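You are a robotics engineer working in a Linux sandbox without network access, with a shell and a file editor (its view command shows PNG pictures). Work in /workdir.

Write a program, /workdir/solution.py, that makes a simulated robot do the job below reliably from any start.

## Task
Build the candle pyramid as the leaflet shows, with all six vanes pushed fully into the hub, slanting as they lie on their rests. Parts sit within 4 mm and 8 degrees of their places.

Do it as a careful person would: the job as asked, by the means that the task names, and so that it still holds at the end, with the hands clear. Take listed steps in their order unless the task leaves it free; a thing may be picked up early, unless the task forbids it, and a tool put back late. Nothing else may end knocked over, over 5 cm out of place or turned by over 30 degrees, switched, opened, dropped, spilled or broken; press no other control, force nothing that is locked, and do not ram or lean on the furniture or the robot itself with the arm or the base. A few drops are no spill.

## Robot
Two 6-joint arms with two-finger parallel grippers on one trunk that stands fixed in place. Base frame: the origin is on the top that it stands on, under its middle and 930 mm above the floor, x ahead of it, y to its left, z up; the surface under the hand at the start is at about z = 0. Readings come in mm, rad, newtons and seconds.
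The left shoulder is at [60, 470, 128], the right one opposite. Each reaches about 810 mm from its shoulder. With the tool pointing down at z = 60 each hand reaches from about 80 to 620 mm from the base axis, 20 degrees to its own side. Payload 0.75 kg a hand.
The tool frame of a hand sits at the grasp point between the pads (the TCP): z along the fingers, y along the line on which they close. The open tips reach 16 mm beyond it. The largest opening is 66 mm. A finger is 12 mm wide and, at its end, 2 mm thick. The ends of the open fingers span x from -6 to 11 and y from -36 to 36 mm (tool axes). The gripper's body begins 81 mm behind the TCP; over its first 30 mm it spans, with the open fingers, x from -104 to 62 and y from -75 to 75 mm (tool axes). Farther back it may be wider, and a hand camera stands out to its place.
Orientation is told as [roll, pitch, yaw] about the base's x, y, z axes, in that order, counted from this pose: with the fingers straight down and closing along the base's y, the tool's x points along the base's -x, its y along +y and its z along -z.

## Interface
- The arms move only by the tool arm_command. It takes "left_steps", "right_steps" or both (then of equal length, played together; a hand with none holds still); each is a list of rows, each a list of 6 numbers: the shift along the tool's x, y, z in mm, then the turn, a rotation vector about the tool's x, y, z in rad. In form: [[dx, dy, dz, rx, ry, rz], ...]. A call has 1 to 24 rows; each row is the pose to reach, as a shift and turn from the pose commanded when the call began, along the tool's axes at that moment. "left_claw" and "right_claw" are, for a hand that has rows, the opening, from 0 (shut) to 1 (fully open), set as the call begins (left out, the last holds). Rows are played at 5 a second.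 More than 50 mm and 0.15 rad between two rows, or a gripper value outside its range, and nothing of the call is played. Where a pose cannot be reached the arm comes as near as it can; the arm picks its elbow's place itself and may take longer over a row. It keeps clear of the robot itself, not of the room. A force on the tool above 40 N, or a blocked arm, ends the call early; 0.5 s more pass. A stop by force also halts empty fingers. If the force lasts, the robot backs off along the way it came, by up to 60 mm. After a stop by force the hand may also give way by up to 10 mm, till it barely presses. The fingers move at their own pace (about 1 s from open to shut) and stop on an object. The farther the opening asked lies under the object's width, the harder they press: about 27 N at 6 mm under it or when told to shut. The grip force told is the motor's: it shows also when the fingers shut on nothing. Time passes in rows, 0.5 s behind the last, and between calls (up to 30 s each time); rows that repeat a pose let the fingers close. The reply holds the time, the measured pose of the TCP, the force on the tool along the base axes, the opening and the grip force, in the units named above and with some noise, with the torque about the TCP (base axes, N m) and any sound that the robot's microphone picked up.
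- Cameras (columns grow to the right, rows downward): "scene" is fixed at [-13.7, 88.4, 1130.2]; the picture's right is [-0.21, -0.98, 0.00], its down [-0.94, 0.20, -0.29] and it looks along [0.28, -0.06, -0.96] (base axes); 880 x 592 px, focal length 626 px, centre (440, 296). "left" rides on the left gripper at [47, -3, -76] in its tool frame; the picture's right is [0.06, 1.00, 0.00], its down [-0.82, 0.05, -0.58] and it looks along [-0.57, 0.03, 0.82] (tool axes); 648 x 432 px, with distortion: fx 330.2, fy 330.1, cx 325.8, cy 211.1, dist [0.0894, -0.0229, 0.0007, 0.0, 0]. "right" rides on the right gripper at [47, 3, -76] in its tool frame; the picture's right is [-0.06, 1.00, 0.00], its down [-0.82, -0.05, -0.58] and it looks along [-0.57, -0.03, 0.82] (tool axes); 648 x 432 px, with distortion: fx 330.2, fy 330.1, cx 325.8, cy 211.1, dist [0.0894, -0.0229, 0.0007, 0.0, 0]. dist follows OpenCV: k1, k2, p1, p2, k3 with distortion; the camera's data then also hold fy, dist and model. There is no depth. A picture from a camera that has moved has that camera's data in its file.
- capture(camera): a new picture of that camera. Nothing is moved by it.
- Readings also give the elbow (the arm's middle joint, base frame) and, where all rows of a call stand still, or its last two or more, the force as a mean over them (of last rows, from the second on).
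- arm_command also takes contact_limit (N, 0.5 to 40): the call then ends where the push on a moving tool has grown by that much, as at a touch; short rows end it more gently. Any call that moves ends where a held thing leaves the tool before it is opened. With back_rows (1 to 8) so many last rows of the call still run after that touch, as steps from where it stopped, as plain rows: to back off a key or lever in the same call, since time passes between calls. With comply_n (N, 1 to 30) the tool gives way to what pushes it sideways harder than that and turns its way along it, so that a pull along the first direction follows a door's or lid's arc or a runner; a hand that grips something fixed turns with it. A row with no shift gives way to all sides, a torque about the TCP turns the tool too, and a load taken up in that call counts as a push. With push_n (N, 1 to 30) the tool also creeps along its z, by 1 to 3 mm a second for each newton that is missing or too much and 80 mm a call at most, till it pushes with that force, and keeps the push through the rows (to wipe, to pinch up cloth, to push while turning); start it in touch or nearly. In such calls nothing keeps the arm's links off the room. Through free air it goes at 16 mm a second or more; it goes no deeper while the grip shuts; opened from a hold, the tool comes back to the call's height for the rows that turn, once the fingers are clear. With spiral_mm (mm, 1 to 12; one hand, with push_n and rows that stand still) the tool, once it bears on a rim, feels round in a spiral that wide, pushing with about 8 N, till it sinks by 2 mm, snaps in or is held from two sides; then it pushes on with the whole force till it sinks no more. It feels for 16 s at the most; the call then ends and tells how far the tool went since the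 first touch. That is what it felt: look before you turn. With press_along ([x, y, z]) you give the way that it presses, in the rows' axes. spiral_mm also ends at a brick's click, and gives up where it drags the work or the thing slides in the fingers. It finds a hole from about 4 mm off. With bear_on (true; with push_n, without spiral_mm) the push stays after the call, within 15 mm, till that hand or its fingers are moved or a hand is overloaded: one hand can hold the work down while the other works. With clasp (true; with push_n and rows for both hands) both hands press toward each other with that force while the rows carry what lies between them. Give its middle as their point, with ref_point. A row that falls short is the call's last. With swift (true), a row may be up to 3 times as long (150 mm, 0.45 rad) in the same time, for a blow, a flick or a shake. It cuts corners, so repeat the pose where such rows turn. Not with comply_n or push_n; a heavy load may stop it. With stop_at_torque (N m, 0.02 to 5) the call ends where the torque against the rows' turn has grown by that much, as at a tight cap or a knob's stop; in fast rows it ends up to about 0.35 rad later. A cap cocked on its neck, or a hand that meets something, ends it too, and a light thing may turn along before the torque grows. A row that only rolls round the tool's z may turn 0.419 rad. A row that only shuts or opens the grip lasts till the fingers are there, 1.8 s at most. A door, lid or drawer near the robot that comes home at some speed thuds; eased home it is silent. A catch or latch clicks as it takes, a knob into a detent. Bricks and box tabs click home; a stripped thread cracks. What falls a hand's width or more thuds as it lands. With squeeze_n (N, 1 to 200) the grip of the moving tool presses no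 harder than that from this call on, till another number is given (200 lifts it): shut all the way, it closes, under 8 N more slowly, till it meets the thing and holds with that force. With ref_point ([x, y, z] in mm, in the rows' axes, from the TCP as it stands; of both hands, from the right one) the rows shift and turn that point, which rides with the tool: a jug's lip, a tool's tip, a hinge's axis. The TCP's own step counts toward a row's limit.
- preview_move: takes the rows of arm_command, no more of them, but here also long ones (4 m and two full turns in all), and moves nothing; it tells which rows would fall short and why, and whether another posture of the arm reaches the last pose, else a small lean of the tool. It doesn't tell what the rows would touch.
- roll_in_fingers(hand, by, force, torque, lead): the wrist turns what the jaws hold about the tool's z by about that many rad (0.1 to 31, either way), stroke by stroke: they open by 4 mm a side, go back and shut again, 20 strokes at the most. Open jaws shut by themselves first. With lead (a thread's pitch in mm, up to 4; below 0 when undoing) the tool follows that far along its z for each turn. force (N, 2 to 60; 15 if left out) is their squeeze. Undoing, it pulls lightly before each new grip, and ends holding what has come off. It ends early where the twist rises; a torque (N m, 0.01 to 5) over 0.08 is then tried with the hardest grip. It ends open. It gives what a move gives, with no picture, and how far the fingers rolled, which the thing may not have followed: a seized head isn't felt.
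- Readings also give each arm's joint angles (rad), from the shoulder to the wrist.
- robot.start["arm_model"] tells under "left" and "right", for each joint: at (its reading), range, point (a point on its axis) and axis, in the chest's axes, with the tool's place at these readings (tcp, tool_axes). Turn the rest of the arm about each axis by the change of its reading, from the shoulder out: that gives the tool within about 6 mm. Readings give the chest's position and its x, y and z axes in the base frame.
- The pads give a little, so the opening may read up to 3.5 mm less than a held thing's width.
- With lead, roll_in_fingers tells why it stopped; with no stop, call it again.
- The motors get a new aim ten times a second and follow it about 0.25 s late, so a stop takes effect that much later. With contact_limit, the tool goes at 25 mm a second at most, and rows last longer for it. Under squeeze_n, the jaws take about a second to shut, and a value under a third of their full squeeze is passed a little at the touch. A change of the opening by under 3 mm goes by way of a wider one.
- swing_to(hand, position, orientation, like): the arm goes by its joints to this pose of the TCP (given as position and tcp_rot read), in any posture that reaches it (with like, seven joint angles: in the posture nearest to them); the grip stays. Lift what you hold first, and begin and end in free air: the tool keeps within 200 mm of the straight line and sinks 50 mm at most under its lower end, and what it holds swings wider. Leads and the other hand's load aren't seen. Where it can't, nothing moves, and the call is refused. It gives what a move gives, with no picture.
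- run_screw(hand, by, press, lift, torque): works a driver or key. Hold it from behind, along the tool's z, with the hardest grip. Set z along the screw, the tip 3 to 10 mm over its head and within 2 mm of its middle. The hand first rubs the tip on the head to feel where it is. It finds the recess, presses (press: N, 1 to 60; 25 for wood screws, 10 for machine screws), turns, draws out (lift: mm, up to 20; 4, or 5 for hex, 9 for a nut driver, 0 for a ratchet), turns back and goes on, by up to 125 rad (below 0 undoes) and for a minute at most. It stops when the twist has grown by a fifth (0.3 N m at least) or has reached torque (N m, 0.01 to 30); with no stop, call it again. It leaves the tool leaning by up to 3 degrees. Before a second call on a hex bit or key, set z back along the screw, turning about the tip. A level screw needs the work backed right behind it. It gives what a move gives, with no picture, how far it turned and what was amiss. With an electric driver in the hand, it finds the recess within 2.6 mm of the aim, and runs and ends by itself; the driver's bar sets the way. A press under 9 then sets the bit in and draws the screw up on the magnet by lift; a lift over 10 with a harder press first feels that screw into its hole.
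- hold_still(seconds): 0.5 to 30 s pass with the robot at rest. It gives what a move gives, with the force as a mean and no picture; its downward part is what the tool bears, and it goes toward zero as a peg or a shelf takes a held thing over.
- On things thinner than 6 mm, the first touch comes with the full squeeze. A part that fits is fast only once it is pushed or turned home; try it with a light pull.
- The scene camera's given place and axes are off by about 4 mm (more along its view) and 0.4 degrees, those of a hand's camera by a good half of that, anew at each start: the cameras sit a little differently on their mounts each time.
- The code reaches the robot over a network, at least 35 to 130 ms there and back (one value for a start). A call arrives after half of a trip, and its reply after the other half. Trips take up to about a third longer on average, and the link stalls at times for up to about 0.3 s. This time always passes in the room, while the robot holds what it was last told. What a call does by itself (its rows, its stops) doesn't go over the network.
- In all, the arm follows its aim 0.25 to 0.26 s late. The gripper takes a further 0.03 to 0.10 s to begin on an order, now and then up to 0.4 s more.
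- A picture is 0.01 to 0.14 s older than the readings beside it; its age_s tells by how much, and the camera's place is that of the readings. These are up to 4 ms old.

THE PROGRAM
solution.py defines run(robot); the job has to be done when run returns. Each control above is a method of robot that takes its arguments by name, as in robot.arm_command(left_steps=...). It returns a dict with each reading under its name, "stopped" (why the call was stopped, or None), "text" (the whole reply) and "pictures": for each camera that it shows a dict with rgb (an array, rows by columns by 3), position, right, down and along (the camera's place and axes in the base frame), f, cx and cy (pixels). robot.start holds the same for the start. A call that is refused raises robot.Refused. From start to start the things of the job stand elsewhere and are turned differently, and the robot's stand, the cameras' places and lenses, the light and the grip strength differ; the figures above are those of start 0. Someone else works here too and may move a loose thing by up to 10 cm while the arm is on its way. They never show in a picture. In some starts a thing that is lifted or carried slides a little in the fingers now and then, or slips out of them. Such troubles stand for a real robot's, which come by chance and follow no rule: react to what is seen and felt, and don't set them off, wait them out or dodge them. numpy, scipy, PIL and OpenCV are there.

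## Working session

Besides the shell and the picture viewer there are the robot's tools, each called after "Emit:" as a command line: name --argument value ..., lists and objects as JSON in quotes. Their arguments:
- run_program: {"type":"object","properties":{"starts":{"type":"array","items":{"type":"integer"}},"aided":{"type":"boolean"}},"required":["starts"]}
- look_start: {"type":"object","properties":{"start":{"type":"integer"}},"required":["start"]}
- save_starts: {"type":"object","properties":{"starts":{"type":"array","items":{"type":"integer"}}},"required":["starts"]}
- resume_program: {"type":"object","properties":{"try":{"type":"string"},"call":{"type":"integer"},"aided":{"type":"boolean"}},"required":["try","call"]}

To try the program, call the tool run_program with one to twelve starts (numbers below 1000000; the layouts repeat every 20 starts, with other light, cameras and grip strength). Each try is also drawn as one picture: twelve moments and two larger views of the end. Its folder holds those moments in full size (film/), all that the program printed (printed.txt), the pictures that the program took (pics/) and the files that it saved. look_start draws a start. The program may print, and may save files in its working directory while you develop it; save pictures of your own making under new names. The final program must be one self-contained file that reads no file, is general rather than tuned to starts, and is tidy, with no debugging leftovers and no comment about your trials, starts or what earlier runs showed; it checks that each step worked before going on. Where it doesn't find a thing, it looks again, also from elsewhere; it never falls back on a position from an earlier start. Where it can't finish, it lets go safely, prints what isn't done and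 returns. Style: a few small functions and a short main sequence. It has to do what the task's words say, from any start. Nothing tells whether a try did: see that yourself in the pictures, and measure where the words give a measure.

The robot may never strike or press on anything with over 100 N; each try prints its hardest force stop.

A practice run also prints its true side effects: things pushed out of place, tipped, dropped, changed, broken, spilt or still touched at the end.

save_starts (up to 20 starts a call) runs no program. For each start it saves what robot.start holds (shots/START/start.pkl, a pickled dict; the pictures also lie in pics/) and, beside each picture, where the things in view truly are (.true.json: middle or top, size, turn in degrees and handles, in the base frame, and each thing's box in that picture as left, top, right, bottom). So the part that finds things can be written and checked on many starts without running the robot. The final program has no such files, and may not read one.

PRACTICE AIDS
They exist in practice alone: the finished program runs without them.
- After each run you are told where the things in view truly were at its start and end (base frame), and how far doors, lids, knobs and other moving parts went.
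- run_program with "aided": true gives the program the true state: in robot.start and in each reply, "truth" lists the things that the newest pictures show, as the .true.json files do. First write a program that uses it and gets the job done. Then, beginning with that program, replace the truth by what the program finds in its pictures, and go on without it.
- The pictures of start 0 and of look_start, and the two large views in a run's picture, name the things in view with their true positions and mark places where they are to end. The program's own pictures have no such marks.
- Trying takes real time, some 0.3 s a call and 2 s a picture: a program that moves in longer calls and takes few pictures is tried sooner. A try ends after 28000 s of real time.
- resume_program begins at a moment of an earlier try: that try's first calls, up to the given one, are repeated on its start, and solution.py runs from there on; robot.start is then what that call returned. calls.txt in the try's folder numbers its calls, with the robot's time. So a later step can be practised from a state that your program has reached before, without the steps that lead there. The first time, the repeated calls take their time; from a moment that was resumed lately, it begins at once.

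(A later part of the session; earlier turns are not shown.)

```bash
cd /workdir; ls; ls src dev bak; wc -l src/*.py
```

```text
__pycache__
bak
dev
pics
runs
shots
solution.py
src
start0
bak:
src_a
src_b
src_c
src_d
src_e
src_f
src_g
src_h
src_i

dev:
a_ctl.py
bad.sh
base0.py
brief.sh
debug.py
dry.sh
dump.py
dv.py
e_ctl.py
e_fric.py
ed.py
ev.sh
fake.py
fk.py
kin0.py
land.py
lay.py
mk.sh
mont.py
moved.py
p1.py
params.py
plan.py
plot.py
pmodel.py
prof.py
push.py
replay.py
state.py
strokes.py
t1.py
t10.py
t11.py
t12.py
t13.py
t14.py
t15.py
t16.py
t17.py
t18.py
t19.py
t2.py
t20.py
t21.py
t3.py
t4.py
t5.py
t6.py
t7.py
t8.py
t9.py
tools.py
x1.py
x2.py
x3.py
x_drop.py
x_early.py
x_move.py

src:
a_geom.py
b_shape.py
c_model.py
d_fit.py
e_arm.py
f_parts.py
g_bench.py
h_plan.py
i_hands.py
j_job.py
    89 src/a_geom.py
   197 src/b_shape.py
   156 src/c_model.py
   280 src/d_fit.py
   208 src/e_arm.py
   146 src/f_parts.py
   259 src/g_bench.py
   295 src/h_plan.py
   327 src/i_hands.py
   262 src/j_job.py
  2219 total
```

```bash
cd /workdir; cat src/f_parts.py
```

```text
# ---------------------------------------------------------------- the parts: how they may lie and be gripped

PAD = np.array([2.7, 0, 9])       # the middle of the fingers' hold, in the tool's axes


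class Kind:
    """A sort of part. `middle` and `radius` bound its colours; tilts and twists (degrees) are the ways it may lie."""

    def __init__(self, name, shape, colour, middle, radius, tilts, twists, grasps):
        self.name, self.shape, self.colour = name, shape, MATERIAL[colour]
        self.middle, self.radius = np.array(middle, float), radius
        self.round, self.two_sided = name in ('singer', 'pillar'), name in ('pillar', 'vane')
        self.lies = [rot(rad(yaw) * Z) @ rot(rad(tilt) * Y) @ rot(rad(twist) * Z)
                     for tilt in tilts for twist in twists for yaw in (range(0, 360, 20) if tilt else [0])]
        self.grasps, self.widths, self.grasp_costs = (np.array(column) for column in zip(*grasps))

    def width(self, grip):
        """How wide the part is between the fingers with the tool at this pose on it."""
        return self.widths[np.linalg.norm((self.grasps - grip) * [20, 20, 20, 1], axis=(1, 2)).argmin()]


def grasp(point, azimuth, lean, roll, depth):
    """The tool's pose on a part when `point` lies between the pads, `depth` behind the fingertips."""
    return pose(point, tool_axes(azimuth, lean, roll)) @ pose([-PAD[0], 0, depth - 16])


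def axis_grasps(width, holds, leans=(15, 25, 35, 45, 50, 55, 60, 65, 75, 90, 105, 120, 132), azimuths=range(0, 360, 15)):
    """Grasps across a part's axis with their widths and costs; a hold is a height, a depth and a cost."""
    return [(grasp([0, 0, height], azimuth, lean, roll, depth), width, cost + ((lean - 30) / 30) ** 2 + roll / 120)
            for height, depth, cost in holds for lean in leans for roll in (0, 180) for azimuth in azimuths]


def vane_grasps():
    """Grasps on the stem, and across the blade for a vane whose stem is out of reach."""
    stem = [(out, twist, 2.5 if twist else 5, 8, abs(twist) / 6 + abs(out - 24) / 4)
            for out in (24, 16, 7) for twist in (0, -15, 15, -30, 30)]
    blade = [(out, twist, 1.5, width, 10) for out, width in ((52, 25), (82, 36)) for twist in (15, 30, 45)]
    return [(turn(rad(twist) * X) @ grasp([out, 0, 0], 180, lean, roll, depth), width,
             cost + ((lean - 20) / 15) ** 2 + roll / 90)
            for out, twist, depth, width, cost in stem + blade for lean in range(-40, 55, 5) for roll in (0, 180)]


TURNTABLE = Kind('turntable', turntable_shape(), 'green', [0, 0, 20], 57, (0, 13, 26, 112), [0],
                 axis_grasps(6, [(115, 6, 0), (140, 6, 0.5), (62, 6, 2)]))
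SINGER = Kind('singer', singer_shape(), 'red', [0, 0, 24], 36, (0, 70, 90), [0], axis_grasps(20, [(25, 6, 0)]))
PILLAR = Kind('pillar', pillar_shape(), 'pine', [0, 0, 66], 66, (0, 75, 90), [0],
              axis_grasps(20, [(78, 9, 0), (116, 9, 0.7), (68, 4, 0.8), (114, 3, 1.5)]))
CROSS = Kind('cross', cross_shape(), 'walnut', [0, 0, 6], 100, (0, 12, 40, 65), range(0, 90, 15),
             [(grasp(-out * level(rad(azimuth)) + 8 * Z, azimuth, lean, 0, 4), 26, ((lean - 35) / 30) ** 2 + out / 100)
              for azimuth in range(0, 360, 90) for lean in range(-45, 60, 5) for out in (32, 45, 70)])
HUB = Kind('hub', hub_shape(), 'red', [0, 0, 14], 29, (0, 24, 90, 135, 160), (0, 20, 40),
           axis_grasps(15.4, [(31, 4.5, 0)], (0, 15, 25, 35, 45, 60, 75))
           + axis_grasps(44, [(11, 7, 4), (11, -3, 5)], range(0, 180, 15), range(30, 360, 60)))
VANE = Kind('vane', vane_shape(), 'pine', [64, 0, 0], 64, (0, 30, 150), (90, -90), vane_grasps())


class Part(Frame):
    def __init__(self, kind, T=None):
        super().__init__(pose() if T is None else T, kind.shape)
        self.kind, self.found, self.sure, self.fitted = kind, T is not None, T is not None, False
        self.setbacks, self.lying = 0, self.T[:3, :3]
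        self.last_place, self.blanks = None, []         # where it last truly was, and where it was sought in vain

    def middle(self):
        return apply(self.world(), self.kind.middle)

    def spread(self, shift, tilt, pivot=None):
        return spread(shift, np.multiply(tilt, [1, 1, not self.kind.round]),
                      self.kind.middle if pivot is None else pivot)

    def flip(self):
        """Take the other of the two poses in which a two-sided part looks the same."""
        self.T = self.T @ pose(self.kind.middle, rot(np.pi * X)) @ pose(-self.kind.middle)

    def ride(self, parent):
        T = self.world()
        self.parent, self.T = parent, T if parent is None else inv(parent.world()) @ T

    def unsink(self, eye, most):
        """Raise the part along the line of sight, by so much at the most, till it is no longer below the ground."""
        skin, toward_eye = apply(self.T, self.shape.skin), eye - self.middle()
        sunk = np.max(ground_level(skin[:, 0], skin[:, 1]) - skin[:, 2], initial=0)
        self.T = shifted(self.T, toward_eye * min(sunk, most) / toward_eye[2])

    def lose(self):
        self.ride(None)
        self.found = self.sure = self.fitted = False


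def patches(view, kind, others):
    """The middles of the patches of a kind's colour that the other bodies do not account for."""
    mask = cv2.morphologyEx((view.materials[::2, ::2] == kind.colour).astype('u1'), cv2.MORPH_OPEN, np.ones((2, 2)))
    cells = np.argwhere(mask)
    if not len(cells):
        return []
    depth, material = view.expect(cells[:, ::-1] * 2, others)[:2]
    mask[tuple(cells[np.isin(material, [kind.colour, MATERIAL['robot'], MATERIAL['unknown']])].T)] = 0
    area = np.zeros(mask.shape)
    area[tuple(cells.T)] = (2 * depth / view.f[0]) ** 2
    count, labels, _, middles = cv2.connectedComponentsWithStats(cv2.morphologyEx(mask, cv2.MORPH_OPEN, np.ones((2, 2))))
    areas = np.bincount(labels.ravel(), area.ravel(), count)
    return [2 * middles[k] for k in np.argsort(-areas) if k and areas[k] > 2.5 * kind.radius][:6]


def guesses(view, kind, pixel, others, storey):
    """Ways in which a part may lie at this pixel and about this high, as (area explained, share borne out, pose)."""
    spot = view.on_level(pixel, storey)[0]
    ground = max(storey + 30 - cast(others, spot + 30 * Z, -Z[None])[0][0], 0)
    if not storey - 35 < ground < view.eye()[2] - 60:
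        return []
    depth = norm(spot - view.eye())
    cell = kind.radius / 16 * view.f[0] / depth
    grid = pixel + cell * np.moveaxis(np.mgrid[-26:27, -26:27], 0, -1)[..., ::-1]
    behind, expected = (a.reshape(53, 53) for a in view.expect(grid, others)[:2])
    spots = np.clip(np.rint(grid), 0, view.size - 1).astype(int)
    seen = view.materials[spots[..., 1], spots[..., 0]]
    open_ = view.inside(grid, 0) & (behind > depth - kind.radius)
    colours = [kind.colour] + ([MATERIAL['black'], MATERIAL['pine']] if kind is SINGER else [])
    evidence = np.dstack([open_ * np.where(seen == c, expected != c, -0.7 if c == kind.colour else -0.1)
                          for c in colours]).astype('f4')
    rays, trial, found = view.rays(grid[8:-8, 8:-8]), Frame(pose(), kind.shape), []
    for R in kind.lies:
        height = ground - ((kind.shape.skin - kind.middle) @ R[2]).min()
        trial.T = pose(view.on_level(pixel, height)[0] - R @ kind.middle, R)
        material = cast([trial], view.eye(), rays)[1].reshape(37, 37)
        template = np.dstack([material == c for c in colours]).astype('f4')
        score = cv2.matchTemplate(evidence, template, cv2.TM_CCORR)
        row, column = np.unravel_index(score.argmax(), score.shape)
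        middle = view.on_level(grid[18 + row, 18 + column], height)[0]
        share = min(score.max() / max(template[..., 0].sum(), 1), 1)
        found.append((score.max() * (1 + 0.03 * R[2, 2]), share, pose(middle - R @ kind.middle, R)))
    return found


def recognise(view, part):
    """Scores and poses in which the view may show the part, on the table or on the roof, the likeliest first."""
    others, found = [b for b in view.bodies if b is not part], []
    for pixel, storey in itertools.product(patches(view, part.kind, others), (30, HUB_FOOT)):
        for area, share, T in guesses(view, part.kind, pixel, others, storey):
            spot = apply(T, part.kind.middle)[:2]
            away = 0 if part.last_place is None else norm(spot - part.last_place[:2])
            if share > 0.4 and all(norm(spot - blank[:2]) > 70 for blank in part.blanks):
                found.append((area / (1 + (away / 300) ** 2), T))
    return sorted(found, key=lambda guess: -guess[0])
```

```bash
cd /workdir; cat src/h_plan.py
```

```text
# ---------------------------------------------------------------- planning moves

AWKWARD = 5.0       # a grasp that costs more than this is worth a change of grip


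def travel(a, b):
    return np.max(abs(a - b) * [2, 2, 2, 1, 1, 1], -1)


def cheapest(costs, extra, tries=400):
    """The index with the least cost plus extra(index), and that sum; `extra` is slow and never negative."""
    best, least = None, np.inf
    for k in np.argsort(costs)[:tries]:
        if not costs[k] < least - 0.05:
            break
        total = costs[k] + extra(k)
        if total < least:
            best, least = k, total
    return best, least


def gap_at(bench, arm, q, limit=25.0):
    """How near the arm and its load come to anything at these joints."""
    arm.show(q)
    obstacles = bench.obstacles(arm)
    gap = clearance(arm.bodies[:4] + [b for b in [arm.held] if b], obstacles, limit)
    arm.show()
    return gap


def crowding(bench, arm, poses, width):
    """A cost for how near the hand comes to things at these tool poses; infinite if it cannot be there."""
    fingers, body, ground = 6.0, 25.0, [bench.mat, bench.room]
    obstacles = [b for b in bench.things() if b not in (*ground, arm.held)]
    for q in arm.joints_for(np.array(poses)):
        if not within_limits(q):
            body = 0
            break
        arm.show(q, width)
        fingers = clearance(arm.fingers, obstacles, min(fingers, 1.5 * clearance(arm.fingers, ground, 4)))
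        body = clearance(arm.bodies[2:4], obstacles + ground, body)
        if fingers < 1 or body < 6:
            body = 0
            break
    arm.show()
    return np.inf if body < 6 else 3 * (1 - fingers / 6) ** 2 + 2 * (1 - body / 25) ** 2


def backed(T, distance):
    return T @ pose(-distance * Z)


def exits(arm, q):
    """Joint positions above and behind the tool's pose at q, and with the arm drawn in."""
    T = arm.tool(q)
    poses = [shifted(backed(T, back), up * Z) for back in (0, 50, 110) for up in (0, 45, 100, 170, 250)]
    found = arm.joints_for(np.array(poses[1:]))
    drawn = [[q[0], *rad(pair), *wrist] for pair in ((-35, 118), (-10, 103), (12, 78))
             for wrist in (q[3:], [0, rad(180 - sum(pair) - 10), q[5]])]
    return [*found[within_limits(found)], *drawn]


def route(bench, arm, goal):
    """Joint positions that lead to the goal joints high and clear of everything, or None."""
    nodes = np.array([arm.q, goal, *exits(arm, arm.q), *exits(arm, goal)])
    ends = np.array([arm.tool(q)[:3, 3] for q in nodes[:2]])
    gaps = np.array([gap_at(bench, arm, q) * 0.6 - 0.5 for q in nodes[:2]])

    def free(q):
        away = arm.tool(q)[:3, 3] - ends
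        aside = np.linalg.norm(away[:, :2], axis=1)
        need = min(15, *(gaps + 0.08 * np.linalg.norm(away, axis=1)))
        high = ends[0, 2] + away[0, 2] > min(130, *(ends[:, 2] - 25 + 0.5 * aside))
        return high and gap_at(bench, arm, q, need + 1) > need

    @functools.cache
    def passable(i, j):
        path = subdivide(nodes[i], nodes[j], 22.0)[::-1]
        return all(free(path[k]) for k in np.argsort(np.arange(len(path)) * 0.618034 % 1))

    costs = np.linalg.norm((nodes[:, None] - nodes) * [2, 2, 2, 1, 1, 0.5], axis=2) + 0.1
    while True:
        before = dijkstra(costs, indices=1, return_predecessors=True)[1]
        legs, i = [], 0
        while before[i] >= 0:
            legs.append((i, before[i]))
            i = before[i]
        blocked = next((leg for leg in legs if not passable(*leg)), None)
        if blocked is None:
            return [q for i, j in legs for q in subdivide(nodes[i], nodes[j], 42.0)] or None
        costs[blocked] = costs[blocked[::-1]] = np.inf


def go(bench, arm, T, make_way=True):
    """Take the tool to a pose by a clear way."""
    goal, other = arm.reach(T), bench.other(arm)
    path = route(bench, arm, goal) if clearance(ghost(arm, T), other.bodies, 30) > 20 or not make_way else None
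    if path is None and make_way and not other.held:
        park(bench, other)
        path = route(bench, arm, goal)
    if path is None:
        raise Failed(f'no clear way for the {arm.name} arm')
    arm.follow(path, 48.0)


def park(bench, arm):
    go(bench, arm, arm.tool(PARKED), False)


def viewpoint(bench, arm, points, distance, dip, azimuth=None, across=None, avoid=(), shun=()):
    """A tool pose from which the hand's camera sees the points past `avoid`, and that keeps out of `shun`."""
    target = np.mean(points, 0)
    options = np.array(list(itertools.product(range(-180, 180, 15), range(10, 90, 10), (1, 1.25, 1.55, 1.9))), float)
    options[:, 2] *= distance
    poses = []
    for turned, down, far in options:
        R = tool_axes(turned, 55 - down)
        poses.append(pose(target - R @ apply(arm.camera.T, far * Z), R))
    q = arm.joints_for(np.array(poses))
    costs = arm.strain(q) + ((options[:, 1] - dip) / 25) ** 2 + 2.5 * (options[:, 2] / distance - 1) + 0.2 * travel(q, arm.q)
    if azimuth is not None:
        costs += 2 - 2 * np.cos(rad(options[:, 0]) - azimuth)
    if across is not None:
        costs += 1.5 * np.cos(rad(options[:, 0]) - across) ** 2

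    def hindrance(k):
        arm.show(q[k])
        obstacles = [b for b in bench.things() if b is not bench.other(arm).held] + list(avoid)
        eye, gap = apply(arm.hand.T, arm.camera.T[:3, 3]), clearance(arm.bodies[:4], obstacles + list(shun), 45)
        arm.show()
        hidden = cast(obstacles, eye, unit(points - eye))[0] < np.linalg.norm(points - eye, axis=1) - 12
        return np.inf if gap < 22 else (1 - gap / 45) + 6 * hidden.mean()

    best, _ = cheapest(costs, hindrance)
    if best is None:
        raise Failed(f'no place from which the {arm.name} hand can look')
    return poses[best]


def watch(bench, arm, poses, points, width):
    """Bring the other hand to where it sees the points and is clear of the arm at these tool poses."""
    watcher, ghosts = bench.other(arm), [b for T in poses for b in ghost(arm, T, width)]
    rotor = [Frame(pose(), rotor_shape(), bench.base)] if bench.hub.fitted else []
    go(bench, watcher, viewpoint(bench, watcher, points, 190, 35, across=heading(poses[0][:3, 2]),
                                 avoid=arm.bodies + ghosts, shun=rotor))


def ghost(arm, T, width=None):
    """Copies of the arm's bodies as they would stand at a tool pose."""
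    arm.show(arm.joints_for(T), width)
    bodies = [Frame(b.world(), b.shape) for b in arm.bodies]
    arm.show()
    return bodies


class Place:
    """Where a part is to go: its seats on a holder (any will do) and the way in, in the part's axes.

    `depth` is the length of the hole, and `costs` tell the handy seats from the awkward ones.
    """

    def __init__(self, holder, seats, depth, way=-Z, costs=0.0):
        self.holder, self.seats, self.depth, self.way, self.known = holder, np.array(seats), depth, way, {}
        self.costs = np.broadcast_to(costs, len(seats))

    def only(self, k):
        return Place(self.holder, self.seats[k:k + 1], self.depth, self.way)

    @property
    def poses(self):
        return self.holder.world() @ self.seats

    def shortfall(self, k, part):
        """How far the part is short of a seat, how far off the seat's axis, and by how many degrees it is turned."""
        off = offset(self.poses[k], part.world())
        short = -off[:3] @ self.way
        return short, norm(off[:3] + short * self.way), deg(norm(off[3:]))

    def entered(self, part):
        """The seat in whose hole the part sits, or None."""
        short, aside, turned = np.array([self.shortfall(k, part) for k in range(len(self.seats))]).T
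        k = np.argmin(aside + 0.2 * turned)
        return k if -4 < short[k] < self.depth - 1 and aside[k] < 10 and turned[k] < 25 else None

    def short_of(self, k, distance):
        """The part's pose this far short of a seat."""
        return self.holder.world() @ self.seats[k] @ pose(-self.way * distance)


def turned_about(T, count):
    return [T @ turn(2 * np.pi * k / count * Z) for k in range(count)]


def choose_place(bench, arm, part, grip, place, start, known):
    """The cheapest of a place's poses for a part held with this grip (the tool's pose on the part)."""
    def crowded(k):
        T = place.short_of(k, place.depth / 4) @ grip
        key = (T.round(1) + 0.0).tobytes()
        if key not in known:
            known[key] = crowding(bench, arm, [T, high[k], backed(T, 45)], part.kind.width(grip) + 12)
        return known[key]

    high = pose(30 * Z) @ place.short_of(slice(None), place.depth + 20) @ grip
    q = arm.joints_for(place.poses @ grip)
    strain = np.maximum(arm.strain(q), arm.strain(arm.joints_for(high)))
    return cheapest(strain + place.costs + 0.4 * travel(q, start), crowded, 40)


def seat_for(bench, arm, place):
    """The best of a place's seats for the part as the arm holds it now, or None."""
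    return choose_place(bench, arm, arm.held, inv(arm.held.T), place, arm.q, {})[0] if len(place.seats) else None


def reach_for(bench, arm, part, grip):
    """The cost of taking a part with this grip, and the best opening for that."""
    T, width = part.world() @ grip, part.kind.width(grip)
    poses = [T, backed(T, 25), backed(T, 55), shifted(T, 35 * Z)]
    choices = [(crowding(bench, arm, poses, width + spare), width + spare) for spare in (14, 8)]
    return min(choices, key=lambda choice: choice[0])


def choose_grasp(bench, arm, part, place):
    """The cheapest grasp with which the arm can both take the part and put it in its place."""
    grasps, known = part.kind.grasps, place.known.setdefault(arm, {})
    tools = part.world() @ grasps
    q = arm.joints_for(tools)
    lever = np.sum(np.cross(part.middle() - tools[:, :3, :3] @ PAD - tools[:, :3, 3], Z) * tools[:, :3, 1], 1)
    costs = arm.strain(q) + part.kind.grasp_costs + (lever / 60) ** 4 + np.where(tools[:, 2, 2] > -0.35, np.inf, 0)
    at_place, can = np.zeros(len(grasps)), costs < np.inf
    at_place[can] = (arm.strain(arm.joints_for(place.poses @ grasps[can, None])) + place.costs).min(1)

    def rest(k):
        part.found = False
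        cost = choose_place(bench, arm, part, grasps[k], place, q[k], known)[1] - at_place[k]
        part.found = True
        return cost if cost == np.inf else cost + reach_for(bench, arm, part, grasps[k])[0]

    best, cost = cheapest(costs + at_place, rest, 900)
    return cost, arm, None if best is None else grasps[best]


def best_grasp(bench, part, place, arms):
    """The cost, the arm and the grip; a lying pillar is flipped if its other end goes in more easily."""
    def choose():
        return min((choose_grasp(bench, arm, part, place) for arm in arms), key=lambda choice: choice[0])

    best = choose()
    if part.kind is PILLAR and abs(part.T[2, 2]) < 0.5:
        part.flip()
        other = choose()
        if other[0] < best[0]:
            return other
        part.flip()
    return best


def free_spots(bench, part):
    """Points on the mat or the table with room for the part, the nearest first."""
    room = Frame(pose(), Shape().lathe('unknown', [(part.kind.radius + 5, 3), (part.kind.radius + 5, 60)]))
    others = [b for b in bench.things() if b is not part] + [Frame(pose(), rotor_shape(), bench.base)]
    spots = []
    for x, y in itertools.product(range(-190, 200, 20), range(-520, 540, 20)):
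        room.T = pose([x, y, ground_level(x, y)])
        on_one_level = room.T[2, 3] == 0 or min(x - MAT_X[0], MAT_X[1] - x, y - MAT_Y[0], MAT_Y[1] - y) > 35
        if on_one_level and clearance([room], others, 1) > 0:
            spots.append(room.T[:3, 3])
    chosen = []
    for spot in sorted(spots, key=lambda p: norm(p - part.middle())):
        if all(norm(spot - other) > 130 for other in chosen):
            chosen.append(spot)
    return chosen


def resting_poses(bench, part):
    """Poses in which the part can be laid down, with their costs: an empty rest is better than the table."""
    others = [p for p in bench.parts if p is not part and p.found]
    rests = free_seats(None, {VANE: VANE_RESTS, CROSS: [CROSS_REST]}.get(part.kind, []), others)
    height = -((part.shape.skin - part.kind.middle) @ part.lying[2]).min()
    flat = [T @ pose(R=part.lying) @ pose(-part.kind.middle)
            for spot in free_spots(bench, part) for T in turned_about(pose(spot + height * Z), 12)]
    return rests + flat, [0] * len(rests) + [5] * len(flat)


def staging(bench, part, place, arms, limit):
    """Where the part may be laid down, turned so that taking it to its place then costs less than the limit."""
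    here, seats, costs = part.T, [], []
    for part.T, extra in itertools.islice(zip(*resting_poses(bench, part)), 100):
        cost = best_grasp(bench, part, place, arms)[0] if np.sum(np.less(costs, 3 * AWKWARD)) < 16 else np.inf
        if cost < limit:
            seats.append(part.T)
            costs.append(2 * cost + extra)
    part.T = here
    return Place(bench.mat, seats, 0, -part.lying[2], costs) if seats else None
```

```bash
cd /workdir; cat src/i_hands.py
```

```text
# ---------------------------------------------------------------- finding a part and taking it

SURVEY = ((0, 150, 350, 60, 60), (60, 200, 300, 55, 0), (0, 80, 280, 40, 80), (-60, 220, 300, 60, 130),
          (30, 260, 300, 75, 50))           # x, y, distance, dip and azimuth of views of the left half


def look_around(bench, arm, views, done=lambda: False):
    """Look over the arm's half of the table and note the lost parts that show."""
    for x, y, distance, dip, azimuth in views:
        if done():
            break
        with contextlib.suppress(Failed):
            points = np.array([[x, y * arm.side, 30.0]])
            go(bench, arm, viewpoint(bench, arm, points, distance, dip, rad(-arm.side * azimuth)))
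            spot_lost(bench, look(bench, [arm]).views[0])
    park(bench, arm)


def nearer_arm(bench, point):
    return bench.left if point[1] > 60 else bench.right


def search(bench, part):
    """Look for a lost part: round its last place, then with the scene camera, then all over with each hand."""
    for arm in bench.arms:
        park(bench, arm)
    if part.kind is VANE and bench.hub.fitted and find_in_socket(bench, scene_view(bench), part):
        return
    if part.last_place is not None:
        x, y, _ = part.last_place
        arm = nearer_arm(bench, part.last_place)
        look_around(bench, arm, [(x, y * arm.side, 330, 70, 90), (x, y * arm.side, 330, 50, 0)], lambda: part.found)
    if not part.found:
        spot_lost(bench, scene_view(bench))
    for arm in bench.arms:
        if not part.found:
            look_around(bench, arm, SURVEY, lambda: part.found)
    if not part.found:
        part.blanks.clear()
        raise Failed(f'the {part.kind.name} was not found')


def examine(bench, part):
    """Look at a roughly known part from close by, and from a second side if need be; returns the views."""
    views, azimuth = [], None
    for dip in (60, 50):
        points = part.middle() + np.array([0 * Z, 12 * X, -12 * X, 12 * Y, -12 * Y])
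        arm = nearer_arm(bench, points[0])
        go(bench, arm, viewpoint(bench, arm, points, 140 + 1.6 * part.kind.radius, dip, across=azimuth))
        views += look(bench, [arm]).views
        azimuth = heading(views[-1].world()[:3, 2])
        if identify(bench, views, part) and norm(part.middle() - points[0]) < 130:
            if part is bench.turntable:
                find_turn(bench, part, views)
            return views
        part.found = True
    part.blanks.append(points[0])
    part.lose()
    raise Failed(f'the {part.kind.name} is not where it was seen')


def close_in(arm, T):
    """Take the tool the last bit to a pose, making up for what the arm falls short by; False if it is blocked."""
    nudge = np.zeros(3)
    for back, tolerance in ((14, 0), (0, 1.8), (0, 2.2), (0, 0)):
        arm.move(shifted(backed(T, back), nudge), 8.0)
        miss = apply(arm.tool(), PAD) - apply(backed(T, back), PAD)
        if norm(miss) < tolerance or back == 0 and norm(miss) > 7:
            break
        nudge -= 0.7 * miss
    return norm(miss) <= 7


def take_hold(bench, arm, part, grip, views=()):
    """Shut the fingers on a part, after a last look that it is still there."""
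    go(bench, arm, backed(part.world() @ grip, 55))
    part.sure, part.last_place, part.blanks = False, part.middle(), []
    fit = look(bench, [arm], {part: part.spread(2.5, 4)}, views).first_view()
    if not borne_out(fit, part):
        raise Failed(f'the {part.kind.name} is not as it was seen')
    if part.parent is None:
        part.unsink(fit.views[0].eye(), 3.5)
    arm.grip(reach_for(bench, arm, part, grip)[1])
    try:
        if not close_in(arm, part.world() @ grip):
            raise Failed(f'the fingers were held back on their way to the {part.kind.name}')
        arm.grip(0)
        if abs(arm.width + 1.3 - part.kind.width(grip)) > 3.5:
            raise Failed(f'the fingers shut to {arm.width:.1f} mm on the {part.kind.name}')
    except Failed:
        let_go(arm, part)
        raise
    part.ride(arm.hand)
    part.T[1, 3] -= apply(part.T, apply(grip, PAD))[1]
    arm.held, part.fitted = part, False


def lift(arm):
    axis = arm.held.world()[:3, 2]
    arm.move(shifted(arm.tool(), 18 * (axis if axis[2] > 0.85 else Z) + 17 * Z), 12.0)


def let_go(arm, part):
    """Ease the arm, open the fingers and draw them back."""
    arm.ease()
    if arm.held:
        part.ride(None)
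    arm.held = None
    arm.grip(np.clip(arm.width + 13, 30, FULL_OPENING))
    arm.move(backed(arm.tool(), 45), 20.0)
    arm.grip(FULL_OPENING)


def lay_down(bench, arm, place):
    part = arm.held
    seat = seat_for(bench, arm, place)
    if seat is None:
        raise Failed(f'no place to lay the {part.kind.name} down')
    go(bench, arm, place.short_of(seat, 32) @ inv(part.T))
    look(bench, [arm], {part: part.spread(2, 4)})
    close_in(arm, place.short_of(seat, 0.5) @ inv(part.T))
    let_go(arm, part)


def put_aside(bench, arm):
    """Lay the part down; a round one is rolled so that the fingers point down, and a pillar is let go at a slant."""
    part = arm.held
    if part.kind.round:
        lie = rot(rad(72) * Y) if part.kind is PILLAR else part.lying
        part.lying = min((lie @ rot(rad(a) * Z) for a in range(0, 360, 15)), key=lambda R: R[2] @ part.T[2, :3])
    seats, costs = resting_poses(bench, part)
    lay_down(bench, arm, Place(bench.mat, seats, 0, -part.lying[2], costs))


def handy_lie(part):
    """How the part had best be laid down: a hub that is upside down is first turned on its side."""
    R = part.world()[:3, :3]
    if part.kind is PILLAR or part.kind is HUB and R[2, 2] < -0.3:
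        return rot_between(R[:, 2], level(heading(R[:, 2]))) @ R
    return np.eye(3) if part.kind in (VANE, CROSS) else R


def pick(bench, part, place, arms, views):
    """Grip the part with the hand that can best put it in its place, laying it down once if it lies awkwardly."""
    part.lying = handy_lie(part)
    cost, arm, grip = best_grasp(bench, part, place, arms)
    limit = min(cost - 1.5, 2 * AWKWARD)
    stage = staging(bench, part, place, arms, limit) if cost > AWKWARD and part.parent is None else None
    _, helper, first_grip = best_grasp(bench, part, stage, bench.arms) if stage else (None, None, None)
    if first_grip is not None:
        take_hold(bench, helper, part, first_grip, views)
        lift(helper)
        lay_down(bench, helper, stage)
        views = examine(bench, part)
        cost, arm, grip = best_grasp(bench, part, place, arms)
    if grip is None:
        part.sure = False
        raise Failed(f'no grasp for the {part.kind.name}')
    take_hold(bench, arm, part, grip, views)
    return arm


# ---------------------------------------------------------------- putting a part in

HOME = 1.0          # a part counts as home when it is seen to be no more than this short of its seat


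class Insertion:
    """One hand puts its part in a place while the other hand's camera watches from the side."""

    stroke = 5.0        # how far the first stroke goes in
    bite = 3.0          # how far the tip has to be in before it is worth pushing again
    patience = 4        # how often a part that sticks is pushed again
    relief = 0.0        # how far a tip that is barely in is lifted off the rim that it bears on

    def __init__(self, bench, arm, place):
        self.bench, self.arm, self.part, self.place = bench, arm, arm.held, place
        self.seat, self.nudge = self.seat_in(place), np.zeros(3)

    def seat_in(self, place):
        seat = seat_for(self.bench, self.arm, place)
        if seat is None:
            raise Failed(f'no way to put the {self.part.kind.name} in as it is held')
        return seat

    def lead(self, distance):
        """The part's pose on its way in, with its tip this far in front of the hole."""
        return self.place.short_of(self.seat, self.place.depth + distance)

    def tool_for(self, T):
        return shifted(T, self.nudge) @ inv(self.part.T)

    def move_to(self, short, pace=3.0, rise=0.0):
        self.arm.move(self.tool_for(shifted(self.place.short_of(self.seat, short), rise * Z)), pace)

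    def doubts(self, shift, tilt, sway):
        part, holder = self.part, self.place.holder
        doubts = {part: part.spread(shift, tilt, apply(inv(part.T), PAD) if self.arm.held else None)}
        if isinstance(holder, Part):
            doubts[holder] = holder.spread(sway, [1.5, 1.5, 5])
        return doubts

    def seen(self, fit):
        return borne_out(fit, self.part) and (self.place.holder is self.bench.base or borne_out(fit, self.place.holder))

    def measure(self, shift, tilt):
        """See how the part sits in the fingers, and how its holder stands."""
        part, holder = self.part, self.place.holder
        for widen in (1, 2):
            before = part.T
            fit = look(self.bench, self.bench.arms, self.doubts(shift * widen, tilt * widen, 0.8))
            seen, part_seen = self.seen(fit), borne_out(fit, part)
            if not part_seen:
                part.T = before
            slid = fit.support(part)[0] < 0.55 and find_in_hand(part, fit)
            if part.kind is SINGER or part_seen and not seen:
                find_turn(self.bench, holder, fit.views)
            if seen and not slid:
                return
        raise Failed(f'the {part.kind.name} was not seen in front of its hole')

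    def depth_check(self):
        """See how far the part is short of its seat, and off its hole, while it presses on a holder that may give way."""
        holder, rest = self.place.holder, self.place.holder.T
        seen = self.seen(peek(self.bench, self.doubts(0.8, 1.5, 3.0)))
        short, aside, _ = self.place.shortfall(self.seat, self.part)
        miss = np.clip((self.part.world() - self.place.short_of(self.seat, short))[:3, 3], -1.5, 1.5)
        holder.T = rest @ turn(seen * offset(rest, holder.T)[5] * Z)
        return short if seen and aside < 3.5 else np.inf, seen * miss

    def run_in(self, distance):
        """Run up to this distance from the hole; in free air, learn from the miss."""
        goal = self.lead(distance)
        self.arm.run_up(self.tool_for(goal), unit(self.lead(0)[:3, 3] - self.lead(1)[:3, 3]))
        if distance > 0:
            self.nudge -= 0.5 * (self.part.world()[:3, 3] - goal[:3, 3])

    def push_on(self, short, rise=0.0):
        """Push in steps while the part gives, easing off where it sticks; returns the least shortfall seen."""
        depth, stalls = self.place.depth, 0
        while HOME < short < depth - 0.3 and stalls < self.patience:
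            barely = short > depth - 3
            self.move_to(max(short - (4.5 if barely else 8), -2), rise=barely * rise + stalls * self.relief)
            before, short = short, min(short, self.depth_check()[0])
            if short > depth - self.bite:
                break
            if short > before - 1:
                stalls += 1
                self.move_to(short + 0.5, rise=stalls * self.relief)
        return short

    def enter(self):
        """Stroke the tip into the hole, aiming anew after each miss; returns how far it stays short."""
        go(self.bench, self.arm, self.tool_for(self.lead(32)))
        self.measure(2, 4)
        self.run_in(12)
        self.run_in(4)
        for _ in range(7):
            self.measure(1, 2)
            self.seat_in(self.place.only(self.seat))
            self.run_in(-self.stroke)
            short, miss = self.depth_check()
            short = self.push_on(short, self.relief * np.clip(0.8 - 1.5 * miss[2], 0.4, 1.6))
            if short < self.place.depth - 5.5:
                return short
            self.nudge -= 0.5 * miss
            self.move_to(self.place.depth + 7, 8.0, 5 * self.relief)
        raise Failed(f'the {self.part.kind.name} does not go into its hole')

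    def run(self):
        """Put the part in, let go, and see that it stays in its hole."""
        part, place = self.part, self.place
        home = self.tool_for(place.poses[self.seat])
        points = np.array([place.short_of(self.seat, place.depth + distance)[:3, 3] for distance in (1, 10, 25, 40)])
        watch(self.bench, self.arm, [home, backed(home, 45), self.tool_for(self.lead(35))], points, self.arm.width + 13)
        inside = place.entered(part) is not None
        short = self.push_on(place.shortfall(self.seat, part)[0]) if inside else self.enter()
        let_go(self.arm, part)
        part.T = place.short_of(self.seat, short)
        if not self.stays():
            raise Failed(f'the {part.kind.name} is not home in its seat')

    def stays(self):
        self.part.sure = borne_out(look(self.bench, self.bench.arms, self.doubts(1.5, 3, 1.0)), self.part)
        return judge(self.part, self.place)


class ShaftInsertion(Insertion):
    """The cross and the hub go over the tip of the shaft, which leans a little."""

    def lead(self, distance):
        lean = apply(self.bench.turntable.world(), SHAFT_LENGTH * Z) - self.bench.base.T[:3, 3]
        return shifted(super().lead(distance), lean * [1, 1, 0])

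    def doubts(self, shift, tilt, sway):
        turntable = self.bench.turntable
        return {**super().doubts(shift, tilt, sway), turntable: turntable.spread(0.2, [0.8, 0.8, 5], 0 * Z)}


class VaneInsertion(Insertion):
    """A socket has no chamfer: the stem comes in from above at a slant, so that its lower edge drops in first."""

    stroke, bite, patience, relief = 3.5, 1.0, 2, 1.2

    def lead(self, distance):
        return super().lead(distance) @ pose((1.3 * distance + 3.8) * Z, rot(rad(5) * Y))

    def stays(self):
        """The hub may swing as the fingers open; a vane that is not quite home is pressed in later."""
        self.part.ride(self.bench.hub)
        recheck(self.bench, self.bench.riders(self.bench.hub)[1:])
        return self.part.parent is self.bench.hub


def judge(part, place):
    """Note whether a part that has been let go sits in its hole, and whether it is home or still is."""
    seat = place.entered(part) if part.sure else None
    part.ride(None if seat is None else place.holder)
    slack = min(0.3 + part.setbacks / 3, 1) if part.kind is VANE and not part.fitted else 1.2
    part.fitted = False
    if seat is not None:
        short = place.shortfall(seat, part)[0]
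        part.T[:3, 3] = apply(place.seats[seat], -short * place.way)
        part.fitted = short < HOME + slack
    return part.fitted
```

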